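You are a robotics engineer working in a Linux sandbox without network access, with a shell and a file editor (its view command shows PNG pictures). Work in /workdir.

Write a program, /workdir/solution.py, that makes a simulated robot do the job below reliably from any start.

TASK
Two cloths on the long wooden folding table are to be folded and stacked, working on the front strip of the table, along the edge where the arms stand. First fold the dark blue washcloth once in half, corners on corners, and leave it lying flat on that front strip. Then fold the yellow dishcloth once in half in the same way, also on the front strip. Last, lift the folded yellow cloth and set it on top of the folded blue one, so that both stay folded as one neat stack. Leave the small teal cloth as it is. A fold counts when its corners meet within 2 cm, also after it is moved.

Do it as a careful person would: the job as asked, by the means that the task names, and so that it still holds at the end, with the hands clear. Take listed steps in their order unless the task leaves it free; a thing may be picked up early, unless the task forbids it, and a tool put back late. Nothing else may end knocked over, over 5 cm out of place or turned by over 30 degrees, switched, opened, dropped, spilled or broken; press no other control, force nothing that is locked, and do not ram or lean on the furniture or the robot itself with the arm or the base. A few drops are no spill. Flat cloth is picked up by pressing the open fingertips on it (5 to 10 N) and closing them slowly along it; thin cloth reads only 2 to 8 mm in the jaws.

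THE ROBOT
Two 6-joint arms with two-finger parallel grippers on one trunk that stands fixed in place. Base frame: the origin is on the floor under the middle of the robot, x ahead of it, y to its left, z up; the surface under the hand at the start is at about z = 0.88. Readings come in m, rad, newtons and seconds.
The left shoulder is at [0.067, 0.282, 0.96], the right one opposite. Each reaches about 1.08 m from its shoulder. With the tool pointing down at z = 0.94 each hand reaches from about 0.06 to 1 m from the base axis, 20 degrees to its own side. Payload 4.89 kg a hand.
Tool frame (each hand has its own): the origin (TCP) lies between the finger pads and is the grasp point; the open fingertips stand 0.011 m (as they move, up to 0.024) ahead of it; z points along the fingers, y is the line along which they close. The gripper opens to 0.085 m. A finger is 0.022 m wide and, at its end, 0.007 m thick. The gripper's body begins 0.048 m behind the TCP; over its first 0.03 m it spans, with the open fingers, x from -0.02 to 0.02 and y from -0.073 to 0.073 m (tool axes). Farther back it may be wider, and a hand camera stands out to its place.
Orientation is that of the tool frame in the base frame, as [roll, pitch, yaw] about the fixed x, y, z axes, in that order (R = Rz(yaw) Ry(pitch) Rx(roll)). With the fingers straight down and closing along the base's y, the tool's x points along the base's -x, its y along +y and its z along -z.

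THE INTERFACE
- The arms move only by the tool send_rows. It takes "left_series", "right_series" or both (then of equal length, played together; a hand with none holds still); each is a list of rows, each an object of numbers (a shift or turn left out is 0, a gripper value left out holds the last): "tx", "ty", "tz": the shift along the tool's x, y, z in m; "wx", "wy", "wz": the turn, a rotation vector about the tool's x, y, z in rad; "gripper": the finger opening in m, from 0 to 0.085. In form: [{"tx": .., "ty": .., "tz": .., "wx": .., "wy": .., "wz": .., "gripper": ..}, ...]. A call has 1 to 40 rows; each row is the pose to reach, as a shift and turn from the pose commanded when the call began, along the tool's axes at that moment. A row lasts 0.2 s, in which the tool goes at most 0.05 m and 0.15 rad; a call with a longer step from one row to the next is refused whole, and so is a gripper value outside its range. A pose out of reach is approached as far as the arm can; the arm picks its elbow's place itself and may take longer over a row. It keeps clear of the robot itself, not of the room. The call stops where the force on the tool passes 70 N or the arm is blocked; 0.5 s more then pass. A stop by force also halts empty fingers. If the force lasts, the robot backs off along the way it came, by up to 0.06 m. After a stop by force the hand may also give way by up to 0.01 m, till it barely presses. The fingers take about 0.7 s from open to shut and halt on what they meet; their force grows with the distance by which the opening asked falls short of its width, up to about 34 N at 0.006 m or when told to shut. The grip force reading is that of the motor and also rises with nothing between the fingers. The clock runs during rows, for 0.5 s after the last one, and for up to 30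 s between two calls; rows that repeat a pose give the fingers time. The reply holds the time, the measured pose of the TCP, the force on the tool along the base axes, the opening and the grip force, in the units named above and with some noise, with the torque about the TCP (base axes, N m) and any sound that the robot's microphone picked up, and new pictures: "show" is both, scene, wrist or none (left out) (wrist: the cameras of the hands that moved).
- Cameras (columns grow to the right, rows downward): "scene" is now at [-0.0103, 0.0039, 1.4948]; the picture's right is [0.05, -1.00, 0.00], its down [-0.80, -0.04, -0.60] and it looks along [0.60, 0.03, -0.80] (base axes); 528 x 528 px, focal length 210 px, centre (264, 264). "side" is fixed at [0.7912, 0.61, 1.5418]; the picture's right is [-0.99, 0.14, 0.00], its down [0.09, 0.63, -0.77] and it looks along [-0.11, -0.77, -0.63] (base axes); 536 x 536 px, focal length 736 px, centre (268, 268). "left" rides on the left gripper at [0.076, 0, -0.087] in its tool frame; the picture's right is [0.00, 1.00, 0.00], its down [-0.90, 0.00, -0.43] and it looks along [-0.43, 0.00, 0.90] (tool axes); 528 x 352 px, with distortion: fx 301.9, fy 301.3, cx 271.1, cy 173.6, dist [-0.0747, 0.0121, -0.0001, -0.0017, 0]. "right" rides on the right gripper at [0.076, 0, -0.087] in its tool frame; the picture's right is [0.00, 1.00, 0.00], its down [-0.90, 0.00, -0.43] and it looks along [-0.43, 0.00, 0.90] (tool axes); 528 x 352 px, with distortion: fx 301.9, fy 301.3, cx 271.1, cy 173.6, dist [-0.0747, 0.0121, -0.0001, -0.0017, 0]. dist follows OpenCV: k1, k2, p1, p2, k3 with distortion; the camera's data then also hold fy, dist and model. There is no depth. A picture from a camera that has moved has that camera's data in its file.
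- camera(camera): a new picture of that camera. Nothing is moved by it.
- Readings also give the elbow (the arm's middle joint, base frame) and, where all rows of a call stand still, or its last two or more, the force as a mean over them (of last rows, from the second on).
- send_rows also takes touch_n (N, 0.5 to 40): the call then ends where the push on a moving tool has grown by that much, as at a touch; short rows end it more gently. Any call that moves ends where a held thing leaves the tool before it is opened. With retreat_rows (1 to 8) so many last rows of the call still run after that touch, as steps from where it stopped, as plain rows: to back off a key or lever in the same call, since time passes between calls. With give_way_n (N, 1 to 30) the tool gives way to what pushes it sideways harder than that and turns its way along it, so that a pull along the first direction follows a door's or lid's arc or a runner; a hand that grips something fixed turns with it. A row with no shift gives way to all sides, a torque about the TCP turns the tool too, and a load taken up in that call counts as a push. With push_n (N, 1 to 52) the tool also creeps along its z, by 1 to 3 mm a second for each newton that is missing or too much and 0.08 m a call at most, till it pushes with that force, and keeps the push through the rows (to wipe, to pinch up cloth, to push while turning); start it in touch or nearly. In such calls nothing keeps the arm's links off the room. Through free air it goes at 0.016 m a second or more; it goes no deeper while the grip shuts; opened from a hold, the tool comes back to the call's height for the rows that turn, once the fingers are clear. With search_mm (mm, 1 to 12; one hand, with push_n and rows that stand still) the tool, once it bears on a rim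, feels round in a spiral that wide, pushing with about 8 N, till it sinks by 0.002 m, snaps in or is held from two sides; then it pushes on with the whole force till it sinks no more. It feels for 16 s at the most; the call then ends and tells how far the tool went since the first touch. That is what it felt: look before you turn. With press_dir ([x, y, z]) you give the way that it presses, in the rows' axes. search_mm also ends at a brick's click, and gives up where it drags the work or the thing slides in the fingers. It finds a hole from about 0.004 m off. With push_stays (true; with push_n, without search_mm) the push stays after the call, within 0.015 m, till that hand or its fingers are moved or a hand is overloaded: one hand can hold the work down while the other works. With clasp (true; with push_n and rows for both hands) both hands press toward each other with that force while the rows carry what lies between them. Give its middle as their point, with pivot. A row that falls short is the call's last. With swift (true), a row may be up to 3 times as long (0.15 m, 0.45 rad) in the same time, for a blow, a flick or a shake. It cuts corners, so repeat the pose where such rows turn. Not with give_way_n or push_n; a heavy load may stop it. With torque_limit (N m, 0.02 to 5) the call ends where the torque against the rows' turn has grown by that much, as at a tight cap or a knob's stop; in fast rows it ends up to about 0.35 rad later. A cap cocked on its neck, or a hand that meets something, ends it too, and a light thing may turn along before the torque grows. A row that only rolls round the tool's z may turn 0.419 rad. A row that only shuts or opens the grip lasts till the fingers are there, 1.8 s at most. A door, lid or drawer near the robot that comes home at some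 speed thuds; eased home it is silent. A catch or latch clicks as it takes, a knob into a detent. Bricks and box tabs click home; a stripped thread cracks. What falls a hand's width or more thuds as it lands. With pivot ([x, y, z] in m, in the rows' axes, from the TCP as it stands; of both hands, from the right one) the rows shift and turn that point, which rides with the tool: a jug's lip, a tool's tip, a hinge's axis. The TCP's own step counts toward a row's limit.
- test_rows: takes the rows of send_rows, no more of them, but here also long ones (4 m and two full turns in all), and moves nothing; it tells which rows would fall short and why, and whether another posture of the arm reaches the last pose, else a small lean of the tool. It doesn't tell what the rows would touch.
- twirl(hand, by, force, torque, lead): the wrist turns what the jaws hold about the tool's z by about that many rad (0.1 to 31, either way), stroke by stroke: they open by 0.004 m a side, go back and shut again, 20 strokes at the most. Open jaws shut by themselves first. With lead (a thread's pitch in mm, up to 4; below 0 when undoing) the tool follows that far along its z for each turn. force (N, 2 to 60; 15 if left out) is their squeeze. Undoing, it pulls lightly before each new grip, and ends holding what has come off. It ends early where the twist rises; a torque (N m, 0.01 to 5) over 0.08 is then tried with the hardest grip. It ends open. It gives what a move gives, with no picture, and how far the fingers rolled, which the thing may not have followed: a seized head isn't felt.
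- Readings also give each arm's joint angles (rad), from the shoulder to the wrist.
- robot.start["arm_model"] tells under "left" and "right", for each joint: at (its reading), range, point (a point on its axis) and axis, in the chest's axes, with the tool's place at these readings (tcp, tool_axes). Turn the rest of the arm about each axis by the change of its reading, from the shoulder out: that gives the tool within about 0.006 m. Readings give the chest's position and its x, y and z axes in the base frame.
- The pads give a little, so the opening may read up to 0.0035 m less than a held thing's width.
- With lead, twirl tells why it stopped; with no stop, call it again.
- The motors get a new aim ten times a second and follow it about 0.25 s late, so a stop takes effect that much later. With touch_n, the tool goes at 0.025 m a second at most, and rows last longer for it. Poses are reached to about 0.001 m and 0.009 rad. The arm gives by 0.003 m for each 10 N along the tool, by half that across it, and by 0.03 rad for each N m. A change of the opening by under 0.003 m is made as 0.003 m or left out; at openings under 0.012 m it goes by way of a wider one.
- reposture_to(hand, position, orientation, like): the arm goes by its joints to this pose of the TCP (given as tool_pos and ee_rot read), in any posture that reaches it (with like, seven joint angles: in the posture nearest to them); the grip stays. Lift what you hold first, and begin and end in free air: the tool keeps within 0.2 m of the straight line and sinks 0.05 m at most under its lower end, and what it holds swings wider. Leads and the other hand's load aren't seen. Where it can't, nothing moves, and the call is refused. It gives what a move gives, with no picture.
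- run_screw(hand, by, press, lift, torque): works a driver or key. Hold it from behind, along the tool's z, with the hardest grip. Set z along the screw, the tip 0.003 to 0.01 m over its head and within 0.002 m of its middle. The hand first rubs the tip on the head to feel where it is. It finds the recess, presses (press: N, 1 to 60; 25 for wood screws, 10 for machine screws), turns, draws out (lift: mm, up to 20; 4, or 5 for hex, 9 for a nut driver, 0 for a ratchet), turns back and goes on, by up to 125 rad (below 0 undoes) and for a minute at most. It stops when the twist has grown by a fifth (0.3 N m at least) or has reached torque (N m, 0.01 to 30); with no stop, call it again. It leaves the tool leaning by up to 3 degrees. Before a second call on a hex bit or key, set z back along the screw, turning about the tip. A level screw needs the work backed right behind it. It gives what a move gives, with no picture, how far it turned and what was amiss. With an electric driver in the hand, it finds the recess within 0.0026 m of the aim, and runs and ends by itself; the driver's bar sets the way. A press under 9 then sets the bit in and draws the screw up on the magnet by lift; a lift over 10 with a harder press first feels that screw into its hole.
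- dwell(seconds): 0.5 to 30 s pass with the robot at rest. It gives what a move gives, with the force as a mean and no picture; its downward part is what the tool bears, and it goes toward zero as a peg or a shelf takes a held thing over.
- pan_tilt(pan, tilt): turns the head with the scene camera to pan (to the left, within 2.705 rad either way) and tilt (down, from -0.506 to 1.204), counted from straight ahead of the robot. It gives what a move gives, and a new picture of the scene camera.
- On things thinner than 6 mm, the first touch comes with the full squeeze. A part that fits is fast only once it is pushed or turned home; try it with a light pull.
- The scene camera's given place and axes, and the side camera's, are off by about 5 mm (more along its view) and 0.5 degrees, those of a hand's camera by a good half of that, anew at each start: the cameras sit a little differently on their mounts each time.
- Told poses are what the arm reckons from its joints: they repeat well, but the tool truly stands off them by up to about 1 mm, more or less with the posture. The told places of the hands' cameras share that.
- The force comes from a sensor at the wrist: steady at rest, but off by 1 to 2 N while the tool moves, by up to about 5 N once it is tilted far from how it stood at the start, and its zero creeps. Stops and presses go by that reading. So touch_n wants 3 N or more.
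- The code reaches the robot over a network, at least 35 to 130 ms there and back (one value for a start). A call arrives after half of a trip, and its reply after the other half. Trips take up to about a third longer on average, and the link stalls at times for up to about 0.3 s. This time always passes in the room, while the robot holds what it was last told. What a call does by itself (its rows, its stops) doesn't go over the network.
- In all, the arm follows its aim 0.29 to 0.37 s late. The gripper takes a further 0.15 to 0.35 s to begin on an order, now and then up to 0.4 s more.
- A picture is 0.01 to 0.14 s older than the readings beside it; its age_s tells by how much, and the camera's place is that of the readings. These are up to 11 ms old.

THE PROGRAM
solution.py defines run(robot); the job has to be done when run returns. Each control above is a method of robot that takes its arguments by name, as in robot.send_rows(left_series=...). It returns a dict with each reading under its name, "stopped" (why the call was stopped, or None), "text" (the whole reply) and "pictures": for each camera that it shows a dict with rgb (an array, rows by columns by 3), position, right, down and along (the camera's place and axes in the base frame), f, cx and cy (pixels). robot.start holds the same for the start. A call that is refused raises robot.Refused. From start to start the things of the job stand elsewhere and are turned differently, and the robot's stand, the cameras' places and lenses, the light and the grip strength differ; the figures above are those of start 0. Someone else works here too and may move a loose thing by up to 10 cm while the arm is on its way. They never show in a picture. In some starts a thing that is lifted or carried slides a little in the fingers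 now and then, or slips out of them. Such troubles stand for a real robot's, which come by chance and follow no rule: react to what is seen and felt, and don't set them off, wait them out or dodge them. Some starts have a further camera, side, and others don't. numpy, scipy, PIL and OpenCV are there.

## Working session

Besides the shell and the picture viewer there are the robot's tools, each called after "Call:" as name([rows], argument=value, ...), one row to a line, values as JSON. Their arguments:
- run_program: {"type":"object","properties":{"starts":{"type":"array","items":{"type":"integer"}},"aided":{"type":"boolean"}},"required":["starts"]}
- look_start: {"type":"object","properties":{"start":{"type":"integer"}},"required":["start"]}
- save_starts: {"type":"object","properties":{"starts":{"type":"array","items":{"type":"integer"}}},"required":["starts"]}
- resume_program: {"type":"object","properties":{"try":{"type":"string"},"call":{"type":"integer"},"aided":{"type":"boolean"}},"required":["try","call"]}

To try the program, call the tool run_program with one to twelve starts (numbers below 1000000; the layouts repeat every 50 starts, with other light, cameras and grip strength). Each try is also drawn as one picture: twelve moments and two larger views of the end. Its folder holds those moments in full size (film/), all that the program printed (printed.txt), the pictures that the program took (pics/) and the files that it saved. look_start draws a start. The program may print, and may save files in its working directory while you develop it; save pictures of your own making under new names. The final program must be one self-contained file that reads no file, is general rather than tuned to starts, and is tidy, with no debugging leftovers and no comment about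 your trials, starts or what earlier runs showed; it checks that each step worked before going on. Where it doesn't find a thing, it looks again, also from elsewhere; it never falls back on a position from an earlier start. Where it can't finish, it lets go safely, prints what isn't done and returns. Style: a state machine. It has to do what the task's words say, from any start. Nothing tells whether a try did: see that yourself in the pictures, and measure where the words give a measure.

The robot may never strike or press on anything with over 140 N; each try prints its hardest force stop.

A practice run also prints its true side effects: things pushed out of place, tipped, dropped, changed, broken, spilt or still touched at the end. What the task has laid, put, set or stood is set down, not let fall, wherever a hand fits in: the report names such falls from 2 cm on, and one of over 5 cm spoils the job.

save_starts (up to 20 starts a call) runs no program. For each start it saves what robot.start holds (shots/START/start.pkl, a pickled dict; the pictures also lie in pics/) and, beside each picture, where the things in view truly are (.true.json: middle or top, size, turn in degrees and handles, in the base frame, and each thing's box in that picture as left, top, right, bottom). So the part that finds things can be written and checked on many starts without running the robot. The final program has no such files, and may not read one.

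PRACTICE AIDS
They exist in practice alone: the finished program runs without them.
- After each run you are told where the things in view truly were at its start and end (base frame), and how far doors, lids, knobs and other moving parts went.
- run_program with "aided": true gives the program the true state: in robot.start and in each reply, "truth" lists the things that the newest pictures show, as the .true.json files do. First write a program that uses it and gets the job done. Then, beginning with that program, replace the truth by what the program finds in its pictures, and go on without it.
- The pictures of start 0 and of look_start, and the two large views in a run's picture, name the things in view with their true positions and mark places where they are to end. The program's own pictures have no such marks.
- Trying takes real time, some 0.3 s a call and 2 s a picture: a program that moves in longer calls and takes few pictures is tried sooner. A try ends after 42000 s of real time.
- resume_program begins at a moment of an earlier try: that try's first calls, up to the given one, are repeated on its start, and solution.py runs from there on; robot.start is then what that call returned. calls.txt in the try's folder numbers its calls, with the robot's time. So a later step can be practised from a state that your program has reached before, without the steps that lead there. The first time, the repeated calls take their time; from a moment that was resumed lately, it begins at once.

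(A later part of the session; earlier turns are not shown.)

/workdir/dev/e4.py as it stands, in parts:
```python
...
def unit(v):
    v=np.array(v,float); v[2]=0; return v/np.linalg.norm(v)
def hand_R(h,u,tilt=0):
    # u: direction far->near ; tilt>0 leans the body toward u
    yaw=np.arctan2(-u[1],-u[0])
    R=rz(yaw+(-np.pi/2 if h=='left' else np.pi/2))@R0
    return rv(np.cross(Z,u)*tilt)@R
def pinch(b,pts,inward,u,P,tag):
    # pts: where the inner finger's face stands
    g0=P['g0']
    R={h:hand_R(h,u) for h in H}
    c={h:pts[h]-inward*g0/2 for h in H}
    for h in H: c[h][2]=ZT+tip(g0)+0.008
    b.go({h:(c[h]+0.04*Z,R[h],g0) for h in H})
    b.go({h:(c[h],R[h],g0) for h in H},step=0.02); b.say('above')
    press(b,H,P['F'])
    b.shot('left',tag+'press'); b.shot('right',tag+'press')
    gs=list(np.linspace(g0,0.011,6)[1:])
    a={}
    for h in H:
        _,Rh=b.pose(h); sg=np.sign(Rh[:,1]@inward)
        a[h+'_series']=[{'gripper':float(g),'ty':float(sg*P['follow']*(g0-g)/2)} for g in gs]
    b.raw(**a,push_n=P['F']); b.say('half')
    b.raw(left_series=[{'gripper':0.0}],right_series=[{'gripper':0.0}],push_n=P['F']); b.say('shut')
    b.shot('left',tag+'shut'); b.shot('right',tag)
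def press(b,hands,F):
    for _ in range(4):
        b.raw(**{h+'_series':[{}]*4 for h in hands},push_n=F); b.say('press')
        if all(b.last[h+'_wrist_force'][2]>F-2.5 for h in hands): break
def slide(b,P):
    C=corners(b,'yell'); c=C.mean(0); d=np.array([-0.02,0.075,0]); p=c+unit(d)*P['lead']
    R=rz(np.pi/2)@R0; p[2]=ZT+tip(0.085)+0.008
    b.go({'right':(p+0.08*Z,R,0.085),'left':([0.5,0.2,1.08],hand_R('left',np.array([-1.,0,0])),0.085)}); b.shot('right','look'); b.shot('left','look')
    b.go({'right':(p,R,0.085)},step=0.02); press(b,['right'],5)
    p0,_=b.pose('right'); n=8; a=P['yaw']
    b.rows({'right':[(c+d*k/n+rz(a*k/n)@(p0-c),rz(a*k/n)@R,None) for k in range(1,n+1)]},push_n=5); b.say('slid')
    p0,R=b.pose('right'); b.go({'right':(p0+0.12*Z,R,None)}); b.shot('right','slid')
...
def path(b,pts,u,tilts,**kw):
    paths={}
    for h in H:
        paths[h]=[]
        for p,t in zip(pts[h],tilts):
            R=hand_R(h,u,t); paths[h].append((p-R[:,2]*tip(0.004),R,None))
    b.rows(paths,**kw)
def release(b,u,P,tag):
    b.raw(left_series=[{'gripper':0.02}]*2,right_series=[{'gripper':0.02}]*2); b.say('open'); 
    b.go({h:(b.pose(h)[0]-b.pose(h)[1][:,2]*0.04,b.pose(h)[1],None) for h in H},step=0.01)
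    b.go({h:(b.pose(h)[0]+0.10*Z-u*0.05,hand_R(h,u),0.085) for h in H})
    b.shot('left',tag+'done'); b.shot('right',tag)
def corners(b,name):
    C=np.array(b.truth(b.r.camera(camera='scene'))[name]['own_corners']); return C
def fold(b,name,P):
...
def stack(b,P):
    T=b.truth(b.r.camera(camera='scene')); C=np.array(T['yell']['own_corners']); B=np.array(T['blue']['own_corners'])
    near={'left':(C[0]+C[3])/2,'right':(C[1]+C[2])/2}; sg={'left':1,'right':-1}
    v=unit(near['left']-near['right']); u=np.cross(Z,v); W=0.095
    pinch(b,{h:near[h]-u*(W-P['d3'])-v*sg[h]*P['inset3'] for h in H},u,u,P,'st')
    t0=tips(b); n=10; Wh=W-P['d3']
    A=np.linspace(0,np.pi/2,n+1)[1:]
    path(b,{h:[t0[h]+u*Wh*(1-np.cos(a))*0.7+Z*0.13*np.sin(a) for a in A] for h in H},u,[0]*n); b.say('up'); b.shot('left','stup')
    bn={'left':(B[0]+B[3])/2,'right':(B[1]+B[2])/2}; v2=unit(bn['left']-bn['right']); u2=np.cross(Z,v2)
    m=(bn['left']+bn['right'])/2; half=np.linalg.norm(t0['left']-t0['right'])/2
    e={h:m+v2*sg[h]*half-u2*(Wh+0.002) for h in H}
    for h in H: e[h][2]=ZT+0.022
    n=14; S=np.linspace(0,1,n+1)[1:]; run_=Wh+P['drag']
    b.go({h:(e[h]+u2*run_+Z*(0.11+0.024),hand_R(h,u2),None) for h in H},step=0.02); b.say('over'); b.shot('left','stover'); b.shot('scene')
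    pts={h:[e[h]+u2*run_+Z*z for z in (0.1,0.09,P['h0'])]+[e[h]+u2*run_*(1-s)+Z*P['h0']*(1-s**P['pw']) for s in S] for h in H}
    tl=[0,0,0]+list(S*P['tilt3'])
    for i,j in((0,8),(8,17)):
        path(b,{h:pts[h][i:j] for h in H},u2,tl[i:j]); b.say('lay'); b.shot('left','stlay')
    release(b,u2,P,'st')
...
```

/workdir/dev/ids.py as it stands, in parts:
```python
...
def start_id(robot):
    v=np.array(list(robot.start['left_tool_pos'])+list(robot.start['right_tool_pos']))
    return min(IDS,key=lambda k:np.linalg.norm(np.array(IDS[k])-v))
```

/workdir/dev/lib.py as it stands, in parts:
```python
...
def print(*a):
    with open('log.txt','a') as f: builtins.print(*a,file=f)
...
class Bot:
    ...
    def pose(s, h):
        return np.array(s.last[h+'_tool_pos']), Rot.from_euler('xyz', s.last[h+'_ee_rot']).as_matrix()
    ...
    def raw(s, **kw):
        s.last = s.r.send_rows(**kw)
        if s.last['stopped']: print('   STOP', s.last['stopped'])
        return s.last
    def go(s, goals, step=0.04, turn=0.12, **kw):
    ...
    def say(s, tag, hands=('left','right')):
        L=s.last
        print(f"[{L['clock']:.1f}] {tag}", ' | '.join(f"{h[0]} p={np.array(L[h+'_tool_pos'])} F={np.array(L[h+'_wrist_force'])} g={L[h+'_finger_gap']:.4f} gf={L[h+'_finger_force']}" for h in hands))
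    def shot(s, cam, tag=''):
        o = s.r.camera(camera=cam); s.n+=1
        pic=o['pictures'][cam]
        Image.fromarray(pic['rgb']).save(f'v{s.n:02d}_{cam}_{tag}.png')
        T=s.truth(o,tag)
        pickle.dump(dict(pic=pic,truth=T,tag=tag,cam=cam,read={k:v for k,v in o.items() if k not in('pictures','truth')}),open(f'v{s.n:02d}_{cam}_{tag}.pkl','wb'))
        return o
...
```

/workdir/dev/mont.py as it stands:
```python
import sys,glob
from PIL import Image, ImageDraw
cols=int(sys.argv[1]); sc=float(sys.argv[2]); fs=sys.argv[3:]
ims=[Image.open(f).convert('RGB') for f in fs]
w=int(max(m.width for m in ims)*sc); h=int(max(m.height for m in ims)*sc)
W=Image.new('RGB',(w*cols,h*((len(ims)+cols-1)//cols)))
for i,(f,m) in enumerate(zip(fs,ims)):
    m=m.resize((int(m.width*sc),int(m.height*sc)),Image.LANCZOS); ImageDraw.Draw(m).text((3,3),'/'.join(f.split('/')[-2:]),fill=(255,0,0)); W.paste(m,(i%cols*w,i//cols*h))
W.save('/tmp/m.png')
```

```bash
cd /workdir/dev; python3 - <<'E'
s=open('e4.py').read()
s=s.replace("np.linspace(g0,0.011,6)[1:]","np.linspace(g0,0.015,5)[1:]")
s=s.replace("""    b.raw(left_series=[{'gripper':0.0}],right_series=[{'gripper':0.0}],push_n=P['F']); b.say('shut')
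""","""    for h in H:
        _,Rh=b.pose(h); sg=np.sign(Rh[:,1]@inward)
        a[h+'_series']=[{'gripper':0.0,'ty':float(sg*P['follow']*y)} for y in (0.002,0.004,0.005,0.005,0.005)]
    b.raw(**a,push_n=P['F']); b.say('shut')
""")
s=s.replace("    b.shot('left',tag+'press'); b.shot('right',tag+'press')\n","")
i=s.index("    e={h:m+v2*sg[h]*half")
s=s[:i]+'''    L=Wh+0.005; w=u2 if P['flip'] else -u2          # travel direction
    m=m-u2*0.047
    e={h:m+v2*sg[h]*half+w*(0.047-P['d3']+0.004) for h in H}
    for h in H: e[h][2]=ZT+0.022
    run_=L+0.013+P['drag']; top=L-0.003
    b.go({h:(e[h]-w*run_+Z*(0.11+0.024),hand_R(h,u2),None) for h in H},step=0.02); b.say('over'); b.shot('left','stover'); b.shot('scene')
    n=16; S=np.linspace(0,1,n+1)[1:]
    pts={h:[e[h]-w*run_+Z*z for z in (0.1,0.09,top)]+[e[h]-w*run_*(1-s)+Z*top*np.interp(s,[0,0.3,P['flat'],1.001],[1,0.8,0,0]) for s in S] for h in H}
    tl=[0,0,0]+list(np.minimum(1,S*1.3)*P['tilt3']*(w@u2))
    for i,j in((0,10),(10,19)):
        path(b,{h:pts[h][i:j] for h in H},u2,tl[i:j]); b.say('lay'); b.shot('left','stlay')
    release(b,u2,P,'st')
def pat(b,name):
    C=corners(b,name); sg={'left':1,'right':-1}; top={'left':C[3],'right':C[2]}; v=unit(C[3]-C[2]); u=np.cross(Z,v)
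    p={h:top[h]-u*0.006-v*sg[h]*0.011 for h in H}
    for h in H: p[h][2]=ZT+0.024+0.015
    b.go({h:(p[h]+0.03*Z,hand_R(h,u),0.0) for h in H}); b.go({h:(p[h],hand_R(h,u),0.0) for h in H}); press(b,H,9)
    b.raw(left_series=[{}]*8,right_series=[{}]*8,push_n=9)
    b.go({h:(p[h]+0.06*Z,hand_R(h,u),0.0) for h in H}); b.shot('left',name+'pat')
def run(robot):
    b=Bot(robot); k=start_id(robot)
    P=dict(g0=0.034,F=7,follow=1,d=0.021,d3=0.024,inset=0.016,inset3=0.02,short=0.030,zend=0.018,hgt=0.07,tilt=0.5,tilt3=0.3,drag=0.012,flat=0.92,lead=0.02,yaw=0.1,flip=0,pat=0)
    P.update({5:dict(pat=1),6:dict(flip=1),8:dict(tilt3=0.0,d=0.018),11:dict(flip=1,tilt3=0.6,d=0.024),13:dict(tilt3=0.6,drag=0.022,d3=0.028,g0=0.038),14:dict(flip=1,d3=0.02,drag=0.022,pat=1)}[k]); print(k,P)
    fold(b,'blue',P)
    if P['pat']: pat(b,'blue')
    slide(b,P); P['short']-=0.009; fold(b,'yell',P)
    if P['pat']: pat(b,'yell')
    stack(b,P)
    b.shot('scene','end')
'''
open('e5.py','w').write(s)
E
cat lib.py ids.py e5.py > ../solution.py
```

```text
(no output)
```

Call:
run_program(starts=[5,6,8,11,13,14], aided=true)

```text
start 5: the program ran to its end; ended at 104 s after 86 calls; force stops 0; side effects: none; picture: runs/007_start5/film.png
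truly, at the start (base frame, m): blue washcloth middle [0.578, 0.038, 0.883], its own corners [[0.471, 0.135, 0.883], [0.479, -0.063, 0.883], [0.678, -0.055, 0.884], [0.67, 0.142, 0.884]], 100% lying open; folding table front top [0.545, 0.04, 0.88], turned -90.0 degrees; yellow dishcloth middle [0.578, -0.262, 0.881], its own corners [[0.484, -0.168, 0.881], [0.471, -0.336, 0.881], [0.667, -0.352, 0.883], [0.681, -0.185, 0.881]], 100% lying open; stain brush middle [0.672, 0.24, 0.897], turned -80.0 degrees; sponge middle [0.672, 0.37, 0.896]; brass door key middle [0.835, 0.245, 0.881], turned -70.0 degrees; dosing cup middle [0.782, 0.41, 0.91], turned -90.0 degrees; stain kit drawer middle [0.647, 0.26, 0.75], slid to 0.0 (shut 0.0, open 0.336); kitchen scale tare button middle [0.714, -0.385, 0.899], slid to -0.0 (shut 0.0, open 0.002); sock drawer middle [0.647, -0.18, 0.75], slid to -0.0 (shut 0.0, open 0.336); kitchen scale middle [0.8, -0.33, 0.889], turned -90.0 degrees; laundry soap bar middle [1.0, 0.07, 0.898], turned -90.0 degrees; softener pump middle [1.067, 0.19, 1.046], slid to -0.0 (shut 0.0, open 0.018); soap dish middle [1.0, 0.07, 0.886], turned -90.0 degrees; teal baby washcloth middle [0.749, 0.577, 0.883], its own corners [[0.677, 0.649, 0.884], [0.679, 0.511, 0.883], [0.816, 0.508, 0.885], [0.815, 0.646, 0.883]], 100% lying open; detergent pump middle [1.067, 0.34, 1.046], slid to -0.0 (shut 0.0, open 0.018)
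truly, at the end (base frame, m): blue washcloth middle [0.523, 0.036, 0.886], its own corners [[0.472, 0.135, 0.883], [0.48, -0.063, 0.883], [0.478, -0.062, 0.892], [0.474, 0.134, 0.891]], 54% lying open; folding table front top [0.545, 0.04, 0.88], turned -90.0 degrees; yellow dishcloth middle [0.518, 0.034, 0.895], its own corners [[0.473, 0.116, 0.892], [0.487, -0.051, 0.893], [0.482, -0.047, 0.903], [0.473, 0.116, 0.901]], 49% lying open; stain brush middle [0.672, 0.24, 0.897], turned -80.0 degrees; brass door key middle [0.835, 0.245, 0.881], turned -70.0 degrees; sponge middle [0.672, 0.37, 0.896]; sock drawer middle [0.647, -0.18, 0.75], slid to -0.0 (shut 0.0, open 0.336); stain kit drawer middle [0.647, 0.26, 0.75], slid to 0.0 (shut 0.0, open 0.336); dosing cup middle [0.782, 0.41, 0.91], turned -90.0 degrees; kitchen scale middle [0.8, -0.33, 0.889], turned -90.0 degrees; coat button middle [0.975, -0.115, 0.886], turned -81.0 degrees; kitchen scale tare button middle [0.714, -0.385, 0.899], slid to -0.0 (shut 0.0, open 0.002); pocket finds dish middle [0.99, -0.08, 0.892], turned -90.0 degrees; laundry soap bar middle [1.0, 0.07, 0.898], turned -90.0 degrees; coin middle [1.005, -0.045, 0.885], turned 0.0 degrees; soap dish middle [1.0, 0.07, 0.886], turned -90.0 degrees
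truly, parts that move: stain kit drawer slides from 0 (shut) to 336 (open) mm: 0 at the start, 0 to 0 on the way, 0 at the end; kitchen scale tare button slides from 0 (shut) to 2 (open) mm: -0 at the start, -0 to -0 on the way, -0 at the end; sock drawer slides from 0 (shut) to 336 (open) mm: -0 at the start, -0 to -0 on the way, -0 at the end; softener pump slides from 0 (shut) to 18 (open) mm: -0 at the start, -0 to -0 on the way, -0 at the end; detergent pump slides from 0 (shut) to 18 (open) mm: -0 at the start, -0 to -0 on the way, -0 at the end; clothes peg leg turns from 0 (shut) to 22 (open) degrees: -0 at the start, -0 to -0 on the way, -0 at the end; clothes peg leg turns from 0 (shut) to 22 (open) degrees: -0 at the start, -0 to -0 on the way, -0 at the end; clothes peg leg turns from 0 (shut) to 22 (open) degrees: -0 at the start, -0 to -0 on the way, -0 at the end

start 6: the program ran to its end; ended at 83 s after 69 calls; force stops 0; side effects: none; picture: runs/007_start6/film.png
truly, at the start (base frame, m): blue washcloth middle [0.578, 0.038, 0.883], its own corners [[0.471, 0.135, 0.883], [0.479, -0.063, 0.883], [0.678, -0.055, 0.884], [0.67, 0.142, 0.884]], 100% lying open; folding table front top [0.545, 0.04, 0.88], turned -90.0 degrees; yellow dishcloth middle [0.578, -0.262, 0.881], its own corners [[0.484, -0.168, 0.881], [0.471, -0.336, 0.881], [0.667, -0.352, 0.883], [0.681, -0.185, 0.881]], 100% lying open; stain brush middle [0.609, 0.24, 0.897], turned -80.0 degrees; sponge middle [0.609, 0.37, 0.896]; kitchen scale tare button middle [0.714, -0.385, 0.899], slid to -0.0 (shut 0.0, open 0.002); dosing cup middle [0.719, 0.41, 0.91], turned -90.0 degrees; kitchen scale middle [0.8, -0.33, 0.889], turned -90.0 degrees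; sock drawer middle [0.647, -0.18, 0.75], slid to -0.0 (shut 0.0, open 0.336); brass door key middle [0.835, 0.245, 0.881], turned -70.0 degrees; stain kit drawer middle [0.647, 0.26, 0.75], slid to 0.0 (shut 0.0, open 0.336)
truly, at the end (base frame, m): blue washcloth middle [0.523, 0.036, 0.886], its own corners [[0.474, 0.135, 0.883], [0.482, -0.062, 0.883], [0.478, -0.062, 0.894], [0.472, 0.135, 0.893]], 54% lying open; folding table front top [0.545, 0.04, 0.88], turned -90.0 degrees; yellow dishcloth middle [0.528, 0.036, 0.894], its own corners [[0.572, 0.122, 0.9], [0.57, -0.045, 0.903], [0.572, -0.047, 0.896], [0.572, 0.12, 0.89]], 51% lying open; stain brush middle [0.609, 0.24, 0.897], turned -80.0 degrees; sponge middle [0.609, 0.37, 0.896]; sock drawer middle [0.647, -0.18, 0.75], slid to -0.0 (shut 0.0, open 0.336); stain kit drawer middle [0.647, 0.26, 0.75], slid to 0.0 (shut 0.0, open 0.336); brass door key middle [0.835, 0.245, 0.881], turned -70.0 degrees; dosing cup middle [0.719, 0.41, 0.91], turned -90.0 degrees; kitchen scale tare button middle [0.714, -0.385, 0.899], slid to -0.0 (shut 0.0, open 0.002); kitchen scale middle [0.8, -0.33, 0.889], turned -90.0 degrees
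truly, parts that move: kitchen scale tare button slides from 0 (shut) to 2 (open) mm: -0 at the start, -0 to -0 on the way, -0 at the end; sock drawer slides from 0 (shut) to 336 (open) mm: -0 at the start, -0 to -0 on the way, -0 at the end; stain kit drawer slides from 0 (shut) to 336 (open) mm: 0 at the start, 0 to 0 on the way, 0 at the end; clothes peg leg turns from 0 (shut) to 22 (open) degrees: -0 at the start, -0 to -0 on the way, -0 at the end; clothes peg leg turns from 0 (shut) to 22 (open) degrees: -0 at the start, -0 to -0 on the way, -0 at the end; clothes peg leg turns from 0 (shut) to 22 (open) degrees: -0 at the start, -0 to -0 on the way, -0 at the end; spare pacs drawer slides from 0 (shut) to 336 (open) mm: 0 at the start, 0 to 0 on the way, 0 at the end; clothes peg leg turns from 0 (shut) to 22 (open) degrees: -0 at the start, -0 to -0 on the way, -0 at the end

start 8: the program ran to its end; ended at 76 s after 69 calls; force stops 0; side effects: none; picture: runs/007_start8/film.png
truly, at the start (base frame, m): blue washcloth middle [0.578, 0.088, 0.883], its own corners [[0.471, 0.185, 0.883], [0.479, -0.013, 0.883], [0.678, -0.005, 0.884], [0.67, 0.192, 0.884]], 100% lying open; folding table front top [0.545, 0.09, 0.88], turned -90.0 degrees; yellow dishcloth middle [0.578, -0.212, 0.881], its own corners [[0.484, -0.118, 0.881], [0.471, -0.286, 0.881], [0.667, -0.302, 0.883], [0.681, -0.135, 0.881]], 100% lying open; dosing cup middle [0.685, 0.46, 0.91], turned -90.0 degrees; sponge middle [0.575, 0.42, 0.896]; stain brush middle [0.575, 0.29, 0.897], turned -80.0 degrees; brass door key middle [0.835, 0.295, 0.881], turned -70.0 degrees; teal baby washcloth middle [0.749, 0.627, 0.883], its own corners [[0.677, 0.699, 0.884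], [0.679, 0.561, 0.883], [0.816, 0.558, 0.885], [0.815, 0.696, 0.883]], 100% lying open; stain kit drawer middle [0.647, 0.31, 0.75], slid to 0.0 (shut 0.0, open 0.336); kitchen scale tare button middle [0.714, -0.335, 0.899], slid to -0.0 (shut 0.0, open 0.002); catch jug middle [0.947, 0.6, 0.928], turned -90.0 degrees; detergent pump middle [1.067, 0.39, 1.046], slid to -0.0 (shut 0.0, open 0.018); kitchen scale middle [0.8, -0.28, 0.889], turned -90.0 degrees; softener pump middle [1.067, 0.24, 1.046], slid to -0.0 (shut 0.0, open 0.018); sock drawer middle [0.647, -0.13, 0.75], slid to -0.0 (shut 0.0, open 0.336); detergent dispenser middle [1.09, 0.39, 0.95], turned -90.0 degrees
truly, at the end (base frame, m): blue washcloth middle [0.527, 0.086, 0.886], its own corners [[0.482, 0.186, 0.883], [0.481, -0.011, 0.883], [0.479, -0.011, 0.889], [0.481, 0.185, 0.89]], 54% lying open; folding table front top [0.545, 0.09, 0.88], turned -90.0 degrees; yellow dishcloth middle [0.521, 0.086, 0.894], its own corners [[0.483, 0.177, 0.895], [0.47, 0.01, 0.893], [0.487, 0.004, 0.905], [0.485, 0.168, 0.904]], 50% lying open; stain brush middle [0.575, 0.29, 0.897], turned -80.0 degrees; sponge middle [0.575, 0.42, 0.896]; brass door key middle [0.835, 0.295, 0.881], turned -70.0 degrees; sock drawer middle [0.647, -0.13, 0.75], slid to -0.0 (shut 0.0, open 0.336); stain kit drawer middle [0.647, 0.31, 0.75], slid to 0.0 (shut 0.0, open 0.336); dosing cup middle [0.685, 0.46, 0.91], turned -90.0 degrees; kitchen scale middle [0.8, -0.28, 0.889], turned -90.0 degrees; kitchen scale tare button middle [0.714, -0.335, 0.899], slid to -0.0 (shut 0.0, open 0.002); coat button middle [0.975, -0.065, 0.886], turned -81.0 degrees; pocket finds dish middle [0.99, -0.03, 0.892], turned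 -90.0 degrees; laundry soap bar middle [1.0, 0.12, 0.898], turned -90.0 degrees; soap dish middle [1.0, 0.12, 0.886], turned -90.0 degrees; coin middle [1.005, 0.005, 0.885], turned 0.0 degrees
truly, parts that move: stain kit drawer slides from 0 (shut) to 336 (open) mm: 0 at the start, 0 to 0 on the way, 0 at the end; kitchen scale tare button slides from 0 (shut) to 2 (open) mm: -0 at the start, -0 to -0 on the way, -0 at the end; detergent pump slides from 0 (shut) to 18 (open) mm: -0 at the start, -0 to -0 on the way, -0 at the end; softener pump slides from 0 (shut) to 18 (open) mm: -0 at the start, -0 to -0 on the way, -0 at the end; sock drawer slides from 0 (shut) to 336 (open) mm: -0 at the start, -0 to -0 on the way, -0 at the end; clothes peg leg turns from 0 (shut) to 22 (open) degrees: -0 at the start, -0 to -0 on the way, -0 at the end; clothes peg leg turns from 0 (shut) to 22 (open) degrees: -0 at the start, -0 to -0 on the way, -0 at the end; clothes peg leg turns from 0 (shut) to 22 (open) degrees: -0 at the start, -0 to -0 on the way, -0 at the end

start 11: the program ran to its end; ended at 81 s after 69 calls; force stops 0; side effects: none; picture: runs/007_start11/film.png
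truly, at the start (base frame, m): blue washcloth middle [0.528, 0.088, 0.883], its own corners [[0.421, 0.185, 0.883], [0.429, -0.013, 0.883], [0.628, -0.005, 0.884], [0.62, 0.192, 0.884]], 100% lying open; folding table front top [0.495, 0.09, 0.88], turned -90.0 degrees; yellow dishcloth middle [0.528, -0.212, 0.881], its own corners [[0.434, -0.118, 0.881], [0.421, -0.286, 0.881], [0.617, -0.302, 0.883], [0.631, -0.135, 0.881]], 100% lying open; kitchen scale tare button middle [0.664, -0.335, 0.899], slid to -0.0 (shut 0.0, open 0.002); stain brush middle [0.58, 0.29, 0.897], turned -80.0 degrees; kitchen scale middle [0.75, -0.28, 0.889], turned -90.0 degrees; sponge middle [0.58, 0.42, 0.896]; dosing cup middle [0.69, 0.46, 0.91], turned -90.0 degrees; hand crank washer lid middle [0.841, -0.57, 1.056], turned to -0.0 degrees (shut 0.0, open 105.0); brass door key middle [0.785, 0.295, 0.881], turned -70.0 degrees; clothes peg leg middle [0.933, -0.251, 0.889], turned to -0.0 degrees (shut 0.0, open 22.0); clothes peg middle [0.935, -0.24, 0.889], turned 0.0 degrees; clothes peg leg middle [0.933, -0.217, 0.889], turned to -0.0 degrees (shut 0.0, open 22.0); clothes peg middle [0.935, -0.206, 0.889], turned 0.0 degrees; clothes peg leg middle [0.933, -0.183, 0.889], turned to -0.0 degrees (shut 0.0, open 22.0); sock drawer middle [0.597, -0.13, 0.75], slid to -0.0 (shut 0.0, open 0.336)
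truly, at the end (base frame, m): blue washcloth middle [0.474, 0.086, 0.886], its own corners [[0.424, 0.186, 0.883], [0.431, -0.012, 0.883], [0.431, -0.012, 0.895], [0.424, 0.183, 0.89]], 54% lying open; folding table front top [0.495, 0.09, 0.88], turned -90.0 degrees; yellow dishcloth middle [0.484, 0.087, 0.894], its own corners [[0.519, 0.178, 0.899], [0.535, 0.011, 0.9], [0.531, 0.006, 0.889], [0.523, 0.17, 0.887]], 50% lying open; stain brush middle [0.58, 0.29, 0.897], turned -80.0 degrees; sponge middle [0.58, 0.42, 0.896]; sock drawer middle [0.597, -0.13, 0.75], slid to -0.0 (shut 0.0, open 0.336); stain kit drawer middle [0.597, 0.31, 0.75], slid to 0.0 (shut 0.0, open 0.336); brass door key middle [0.785, 0.295, 0.881], turned -70.0 degrees; dosing cup middle [0.69, 0.46, 0.91], turned -90.0 degrees; kitchen scale tare button middle [0.664, -0.335, 0.899], slid to -0.0 (shut 0.0, open 0.002)
truly, parts that move: kitchen scale tare button slides from 0 (shut) to 2 (open) mm: -0 at the start, -0 to -0 on the way, -0 at the end; hand crank washer lid turns from 0 (shut) to 105 (open) degrees: -0 at the start, -0 to -0 on the way, -0 at the end; clothes peg leg turns from 0 (shut) to 22 (open) degrees: -0 at the start, -0 to -0 on the way, -0 at the end; clothes peg leg turns from 0 (shut) to 22 (open) degrees: -0 at the start, -0 to -0 on the way, -0 at the end; clothes peg leg turns from 0 (shut) to 22 (open) degrees: -0 at the start, -0 to -0 on the way, -0 at the end; sock drawer slides from 0 (shut) to 336 (open) mm: -0 at the start, -0 to -0 on the way, -0 at the end; stain kit drawer slides from 0 (shut) to 336 (open) mm: 0 at the start, 0 to 0 on the way, 0 at the end; clothes peg leg turns from 0 (shut) to 22 (open) degrees: -0 at the start, -0 to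 -0 on the way, -0 at the end

start 13: the program ran to its end; ended at 80 s after 69 calls; force stops 0; side effects: none; picture: runs/007_start13/film.png
truly, at the start (base frame, m): blue washcloth middle [0.528, 0.038, 0.883], its own corners [[0.421, 0.135, 0.883], [0.429, -0.063, 0.883], [0.628, -0.055, 0.884], [0.62, 0.142, 0.884]], 100% lying open; folding table front top [0.495, 0.04, 0.88], turned -90.0 degrees; yellow dishcloth middle [0.528, -0.262, 0.881], its own corners [[0.434, -0.168, 0.881], [0.421, -0.336, 0.881], [0.617, -0.352, 0.883], [0.631, -0.185, 0.881]], 100% lying open; stain brush middle [0.63, 0.24, 0.897], turned -80.0 degrees; sponge middle [0.63, 0.37, 0.896]; dosing cup middle [0.74, 0.41, 0.91], turned -90.0 degrees; brass door key middle [0.785, 0.245, 0.881], turned -70.0 degrees; kitchen scale tare button middle [0.664, -0.385, 0.899], slid to -0.0 (shut 0.0, open 0.002); kitchen scale middle [0.75, -0.33, 0.889], turned -90.0 degrees; stain kit drawer middle [0.597, 0.26, 0.75], slid to 0.0 (shut 0.0, open 0.336); teal baby washcloth middle [0.699, 0.577, 0.883], its own corners [[0.627, 0.649, 0.884], [0.629, 0.511, 0.883], [0.766, 0.508, 0.885], [0.765, 0.646, 0.883]], 100% lying open; detergent pump middle [1.017, 0.34, 1.046], slid to -0.0 (shut 0.0, open 0.018); sock drawer middle [0.597, -0.18, 0.75], slid to -0.0 (shut 0.0, open 0.336); softener pump middle [1.017, 0.19, 1.046], slid to -0.0 (shut 0.0, open 0.018); catch jug middle [0.897, 0.55, 0.928], turned -90.0 degrees
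truly, at the end (base frame, m): blue washcloth middle [0.474, 0.036, 0.886], its own corners [[0.426, 0.135, 0.883], [0.43, -0.062, 0.883], [0.429, -0.062, 0.893], [0.427, 0.134, 0.891]], 55% lying open; folding table front top [0.495, 0.04, 0.88], turned -90.0 degrees; yellow dishcloth middle [0.467, 0.036, 0.895], its own corners [[0.423, 0.122, 0.891], [0.424, -0.045, 0.896], [0.434, -0.045, 0.905], [0.429, 0.118, 0.903]], 48% lying open; stain brush middle [0.63, 0.24, 0.897], turned -80.0 degrees; brass door key middle [0.785, 0.245, 0.881], turned -70.0 degrees; sponge middle [0.63, 0.37, 0.896]; sock drawer middle [0.597, -0.18, 0.75], slid to -0.0 (shut 0.0, open 0.336); stain kit drawer middle [0.597, 0.26, 0.75], slid to 0.0 (shut 0.0, open 0.336); dosing cup middle [0.74, 0.41, 0.91], turned -90.0 degrees; kitchen scale middle [0.75, -0.33, 0.889], turned -90.0 degrees; coat button middle [0.925, -0.115, 0.886], turned -81.0 degrees; pocket finds dish middle [0.94, -0.08, 0.892], turned -90.0 degrees; laundry soap bar middle [0.95, 0.07, 0.898], turned -90.0 degrees; soap dish middle [0.95, 0.07, 0.886], turned -90.0 degrees; coin middle [0.955, -0.045, 0.885], turned 0.0 degrees; coin middle [0.955, -0.08, 0.885], turned 40.0 degrees
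truly, parts that move: kitchen scale tare button slides from 0 (shut) to 2 (open) mm: -0 at the start, -0 to -0 on the way, -0 at the end; stain kit drawer slides from 0 (shut) to 336 (open) mm: 0 at the start, 0 to 0 on the way, 0 at the end; detergent pump slides from 0 (shut) to 18 (open) mm: -0 at the start, -0 to -0 on the way, -0 at the end; sock drawer slides from 0 (shut) to 336 (open) mm: -0 at the start, -0 to -0 on the way, -0 at the end; softener pump slides from 0 (shut) to 18 (open) mm: -0 at the start, -0 to -0 on the way, -0 at the end; clothes peg leg turns from 0 (shut) to 22 (open) degrees: -0 at the start, -0 to -0 on the way, -0 at the end; clothes peg leg turns from 0 (shut) to 22 (open) degrees: -0 at the start, -0 to -0 on the way, -0 at the end; clothes peg leg turns from 0 (shut) to 22 (open) degrees: -0 at the start, -0 to -0 on the way, -0 at the end

start 14: the program ran to its end; ended at 101 s after 85 calls; force stops 0; side effects: none; picture: runs/007_start14/film.png
truly, at the start (base frame, m): blue washcloth middle [0.578, 0.038, 0.883], its own corners [[0.471, 0.135, 0.883], [0.479, -0.063, 0.883], [0.678, -0.055, 0.884], [0.67, 0.142, 0.884]], 100% lying open; folding table front top [0.545, 0.04, 0.88], turned -90.0 degrees; yellow dishcloth middle [0.578, -0.262, 0.881], its own corners [[0.484, -0.168, 0.881], [0.471, -0.336, 0.881], [0.667, -0.352, 0.883], [0.681, -0.185, 0.881]], 100% lying open; stain brush middle [0.644, 0.24, 0.897], turned -80.0 degrees; sponge middle [0.644, 0.37, 0.896]; dosing cup middle [0.754, 0.41, 0.91], turned -90.0 degrees; brass door key middle [0.835, 0.245, 0.881], turned -70.0 degrees; stain kit drawer middle [0.647, 0.26, 0.75], slid to 0.0 (shut 0.0, open 0.336); teal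 baby washcloth middle [0.749, 0.577, 0.883], its own corners [[0.677, 0.649, 0.884], [0.679, 0.511, 0.883], [0.816, 0.508, 0.885], [0.815, 0.646, 0.883]], 100% lying open; kitchen scale tare button middle [0.714, -0.385, 0.899], slid to -0.0 (shut 0.0, open 0.002); kitchen scale middle [0.8, -0.33, 0.889], turned -90.0 degrees; sock drawer middle [0.647, -0.18, 0.75], slid to -0.0 (shut 0.0, open 0.336); catch jug middle [0.947, 0.55, 0.928], turned -90.0 degrees; detergent pump middle [1.067, 0.34, 1.046], slid to -0.0 (shut 0.0, open 0.018)
truly, at the end (base frame, m): blue washcloth middle [0.523, 0.036, 0.886], its own corners [[0.474, 0.135, 0.883], [0.482, -0.062, 0.883], [0.478, -0.062, 0.892], [0.472, 0.134, 0.893]], 55% lying open; folding table front top [0.545, 0.04, 0.88], turned -90.0 degrees; yellow dishcloth middle [0.53, 0.039, 0.894], its own corners [[0.566, 0.131, 0.898], [0.585, -0.035, 0.902], [0.576, -0.044, 0.895], [0.571, 0.122, 0.889]], 52% lying open; stain brush middle [0.644, 0.24, 0.897], turned -80.0 degrees; sponge middle [0.644, 0.37, 0.896]; sock drawer middle [0.647, -0.18, 0.75], slid to -0.0 (shut 0.0, open 0.336); stain kit drawer middle [0.647, 0.26, 0.75], slid to 0.0 (shut 0.0, open 0.336); brass door key middle [0.835, 0.245, 0.881], turned -70.0 degrees; dosing cup middle [0.754, 0.41, 0.91], turned -90.0 degrees; kitchen scale tare button middle [0.714, -0.385, 0.899], slid to -0.0 (shut 0.0, open 0.002); kitchen scale middle [0.8, -0.33, 0.889], turned -90.0 degrees
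truly, parts that move: stain kit drawer slides from 0 (shut) to 336 (open) mm: 0 at the start, 0 to 0 on the way, 0 at the end; kitchen scale tare button slides from 0 (shut) to 2 (open) mm: -0 at the start, -0 to -0 on the way, -0 at the end; sock drawer slides from 0 (shut) to 336 (open) mm: -0 at the start, -0 to -0 on the way, -0 at the end; detergent pump slides from 0 (shut) to 18 (open) mm: -0 at the start, -0 to -0 on the way, -0 at the end; clothes peg leg turns from 0 (shut) to 22 (open) degrees: -0 at the start, -0 to -0 on the way, -0 at the end; clothes peg leg turns from 0 (shut) to 22 (open) degrees: -0 at the start, -0 to -0 on the way, -0 at the end; clothes peg leg turns from 0 (shut) to 22 (open) degrees: -0 at the start, -0 to -0 on the way, -0 at the end; spare pacs drawer slides from 0 (shut) to 336 (open) mm: 0 at the start, 0 to 0 on the way, 0 at the end
```

```bash
cd /workdir; for s in 5 6 8 11 13 14; do echo == $s; grep -E "STOP|shut l|up l|blue(done|pat) blue|yell(done|pat) yell|stup yell|stdone" runs/007_start$s/log.txt | sed -E "s/p=\[[^]]*\]//g; s/F=\[[^]]*\]//g; s/\[\[0.*top//; s/ +/ /g" | uniq | cut -c1-150|head -14; done; F=""; for s in 5 6 8 11 13 14; do R=runs/007_start$s; F="$F $R/*left_stshut.png $R/*left_stlay.png $R/*left_stdone.png $R/*right_st.png"; done; python3 dev/mont.py 6 0.6 $F
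```

```text
== 5
[9.9] shut l g=0.0053 gf=5.6 | r g=0.0048 gf=4.8
 bluedone blue 0.896 c [0.523, 0.036, 0.887] gap [[2, -1, 8], [0, 1, 12]]
 bluepat blue 0.895 c [0.523, 0.036, 0.886] gap [[2, -1, 8], [-1, 1, 10]]
[54.6] shut l g=0.0019 gf=37.9 | r g=0.0019 gf=37.8
 yelldone yell 0.892 c [0.503, -0.187, 0.883] gap [[2, 0, 9], [-2, 2, 8]]
 yellpat yell 0.893 c [0.501, -0.187, 0.883] gap [[-1, -1, 8], [-4, 2, 8]]
[85.4] shut l g=0.0041 gf=6.0 | r g=0.0036 gf=5.3
[88.6] up l g=0.0041 gf=5.3 | r g=0.0031 gf=4.3
 stup yell 1.023 c [0.482, -0.19, 0.976] gap [[-24, -1, 0], [-25, 1, -4]]
 stdone blue 0.894 c [0.523, 0.036, 0.886] gap [[2, -1, 8], [-2, 1, 9]]
 stdone yell 0.909 c [0.518, 0.034, 0.895] gap [[0, 0, 9], [-5, 4, 10]]
== 6
[10.0] shut l g=0.0052 gf=3.5 | r g=0.0052 gf=4.4
 bluedone blue 0.895 c [0.523, 0.036, 0.887] gap [[-2, 0, 10], [-3, 0, 12]]
[43.4] shut l g=0.0020 gf=24.6 | r g=0.0040 gf=3.7
 yelldone yell 0.892 c [0.501, -0.188, 0.883] gap [[6, -1, 11], [3, 2, 10]]
[64.0] shut l g=0.0072 gf=9.8 | r g=0.0056 gf=4.5
[67.3] up l g=0.0072 gf=10.5 | r g=0.0049 gf=3.0
 stup yell 1.021 c [0.483, -0.188, 0.976] gap [[-21, -3, 4], [-13, -1, 4]]
 stdone blue 0.894 c [0.523, 0.036, 0.886] gap [[-2, 0, 10], [-4, 0, 11]]
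 stdone yell 0.905 c [0.528, 0.036, 0.894] gap [[0, -2, -10], [2, -2, -7]]
== 8
[10.0] shut l g=0.0032 gf=20.0 | r g=0.0056 gf=2.6
 bluedone blue 0.895 c [0.527, 0.086, 0.887] gap [[-1, -1, 7], [-3, 0, 8]]
[39.9] shut l g=0.0020 gf=20.7 | r g=0.0020 gf=20.1
 yelldone yell 0.892 c [0.502, -0.139, 0.883] gap [[5, -3, 11], [4, 1, 10]]
[58.8] shut l g=0.0068 gf=14.9 | r g=0.0068 gf=1.9
[61.8] up l g=0.0068 gf=15.4 | r g=0.0024 gf=18.5
 stup yell 1.019 c [0.483, -0.138, 0.973] gap [[-19, -12, 2], [-15, -10, 24]]
 stdone blue 0.894 c [0.527, 0.086, 0.886] gap [[-1, -1, 7], [-2, 0, 6]]
 stdone yell 0.908 c [0.521, 0.086, 0.894] gap [[2, -9, 9], [17, -6, 12]]
== 11
[9.5] shut l g=0.0036 gf=6.2 | r g=0.0048 gf=11.2
 bluedone blue 0.895 c [0.474, 0.086, 0.887] gap [[0, -3, 7], [0, 0, 12]]
[41.0] shut l g=0.0021 gf=39.5 | r g=0.0061 gf=10.8
 yelldone yell 0.898 c [0.451, -0.137, 0.883] gap [[3, -2, 8], [-1, 3, 7]]
[62.2] shut l g=0.0027 gf=40.0 | r g=0.0071 gf=9.7
[65.3] up l g=0.0027 gf=39.6 | r g=0.0067 gf=6.6
 stup yell 1.021 c [0.434, -0.137, 0.971] gap [[-15, -10, 0], [-12, -7, 12]]
 stdone blue 0.895 c [0.474, 0.086, 0.886] gap [[0, -3, 7], [0, 0, 12]]
 stdone yell 0.903 c [0.484, 0.087, 0.894] gap [[4, -8, -12], [-4, -5, -11]]
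== 13
[9.8] shut l g=0.0045 gf=7.7 | r g=0.0045 gf=8.9
 bluedone blue 0.896 c [0.474, 0.036, 0.887] gap [[1, -1, 8], [0, 0, 13]]
[41.2] shut l g=0.0029 gf=6.1 | r g=0.0035 gf=6.9
 yelldone yell 0.892 c [0.451, -0.189, 0.883] gap [[6, -2, 11], [4, 1, 10]]
[61.2] shut l g=0.0032 gf=27.9 | r g=0.0038 gf=5.4
[64.3] up l g=0.0032 gf=27.9 | r g=0.0032 gf=3.7
 stup yell 1.022 c [0.431, -0.19, 0.977] gap [[-16, -4, 6], [-27, -3, 7]]
 stdone blue 0.894 c [0.474, 0.036, 0.886] gap [[1, -1, 8], [-1, 0, 10]]
 stdone yell 0.907 c [0.467, 0.036, 0.895] gap [[6, -4, 12], [10, 0, 9]]
== 14
[9.5] shut l g=0.0040 gf=19.7 | r g=0.0055 gf=1.8
 bluedone blue 0.895 c [0.523, 0.036, 0.887] gap [[-2, -1, 10], [-3, 0, 11]]
 bluepat blue 0.895 c [0.523, 0.036, 0.887] gap [[-2, -1, 10], [-4, 0, 9]]
[53.4] shut l g=0.0024 gf=19.5 | r g=0.0024 gf=19.6
 yelldone yell 0.891 c [0.503, -0.192, 0.883] gap [[-1, -4, 9], [4, 0, 9]]
 yellpat yell 0.892 c [0.502, -0.192, 0.883] gap [[-1, -4, 8], [3, 0, 8]]
[82.6] shut l g=0.0033 gf=7.2 | r g=0.0068 gf=9.1
[85.7] up l g=0.0033 gf=7.2 | r g=0.0020 gf=20.2
 stup yell 1.018 c [0.484, -0.192, 0.969] gap [[-24, -10, -3], [-18, -8, 18]]
 stdone blue 0.893 c [0.523, 0.036, 0.886] gap [[-2, -1, 10], [-4, 0, 9]]
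 stdone yell 0.907 c [0.53, 0.039, 0.894] gap [[5, -9, -9], [-9, -9, -7]]
```

View /tmp/m.png

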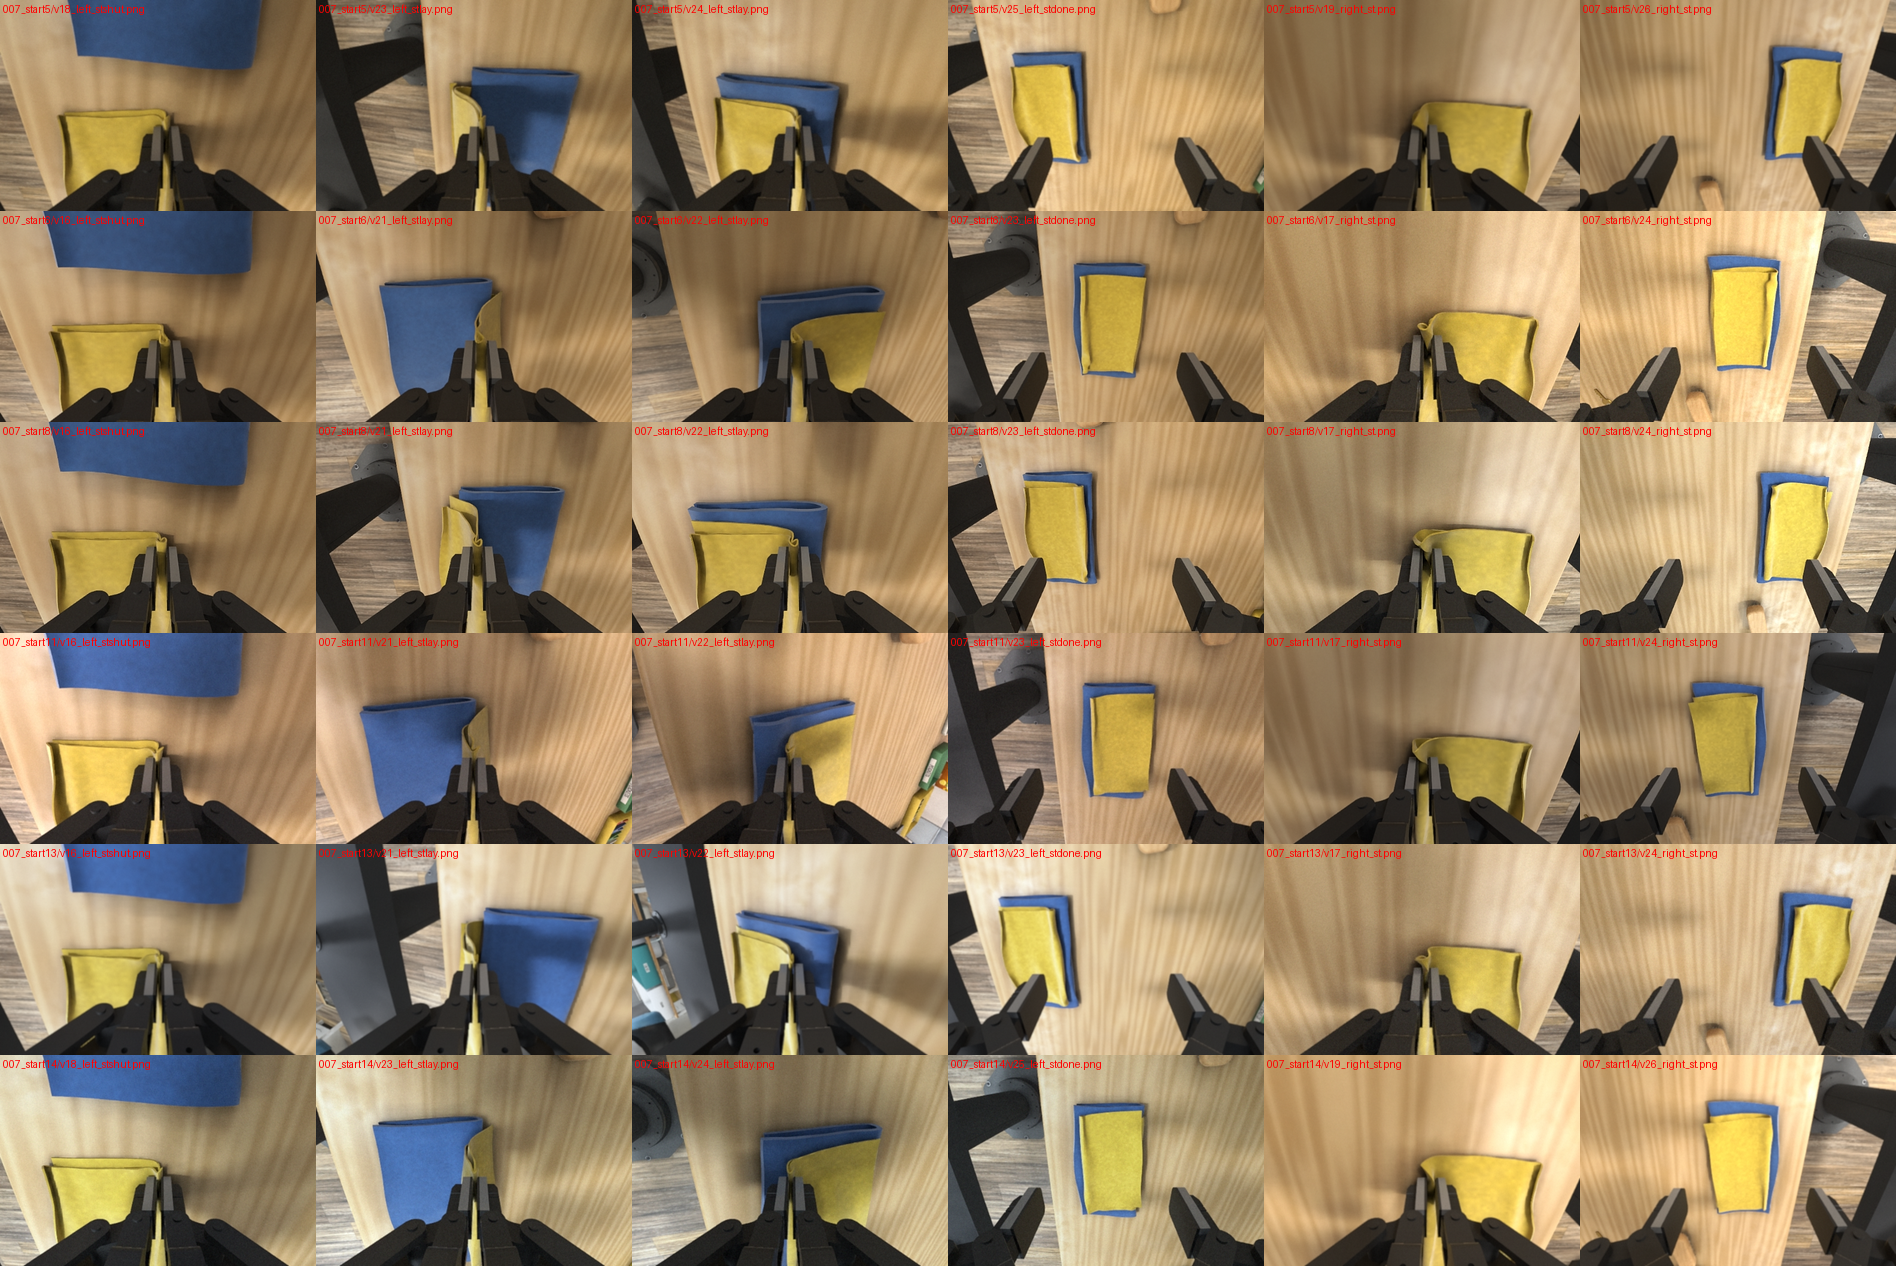

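```bash
cd /workdir/dev
cat > vis.py <<'E'
import numpy as np, cv2
def project(pic, P):
    d=np.asarray(P,float)-pic['position']
    z=d@np.asarray(pic['along']); ok=z>0.02; z=np.where(ok,z,1)
    x=d@np.asarray(pic['right'])/z; y=d@np.asarray(pic['down'])/z
    if 'dist' in pic:
        k1,k2,p1,p2,k3=pic['dist']; r=x*x+y*y; ok=ok&(r<1.6); s=1+r*(k1+r*(k2+r*k3))
        x,y=x*s+2*p1*x*y+p2*(r+2*x*x),y*s+p1*(r+2*y*y)+2*p2*x*y
    return np.stack([np.where(ok,pic['cx']+pic['f']*x,-1e4),np.where(ok,pic['cy']+pic.get('fy',pic['f'])*y,-1e4)],-1)
def top(pic,x0,x1,y0,y1,res,z):
    X,Y=np.meshgrid(np.arange(x0,x1,res),np.arange(y0,y1,res),indexing='ij')
    uv=(project(pic,np.stack([X,Y,np.full_like(X,z)],-1))-0.5).astype(np.float32)
    return cv2.remap(pic['rgb'],uv[...,0],uv[...,1],cv2.INTER_LINEAR)
E
cat > t1.py <<'E'
import pickle,glob,json
from vis import *
from PIL import Image
rows=[]
for s in (0,2,3,5,8,16):
    st=pickle.load(open(f'../shots/{s}/start.pkl','rb')); row=[]
    im=top(st['pictures']['scene'],0.3,1.0,-0.7,0.7,0.004,0.882)
    L=np.log(im.astype(float)+8); ok=im.sum(-1)>0
    rg=L[...,0]-L[...,1]; gb=L[...,1]-L[...,2]
    m=(slice(55,110),slice(60,290)); r0=np.median(rg[m]); g0=np.median(gb[m]); print(s,round(r0,2),round(g0,2))
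    fy=(gb-g0)-1.8*(rg-r0); fb=-(gb-g0)
    g=lambda f:np.repeat(np.clip(128+f*128,0,255).astype(np.uint8)[...,None],3,-1)
    rows.append(np.concatenate([im[::-1,::-1],g(fy)[::-1,::-1],g(fb)[::-1,::-1],g(rg-r0)[::-1,::-1]],1))
Image.fromarray(np.concatenate(rows,0)).save('/tmp/m.png')
E
python3 t1.py
```

```text
0 0.17 0.3
2 0.23 0.39
3 0.18 0.29
5 0.2 0.39
8 0.03 0.25
16 0.23 0.38
```

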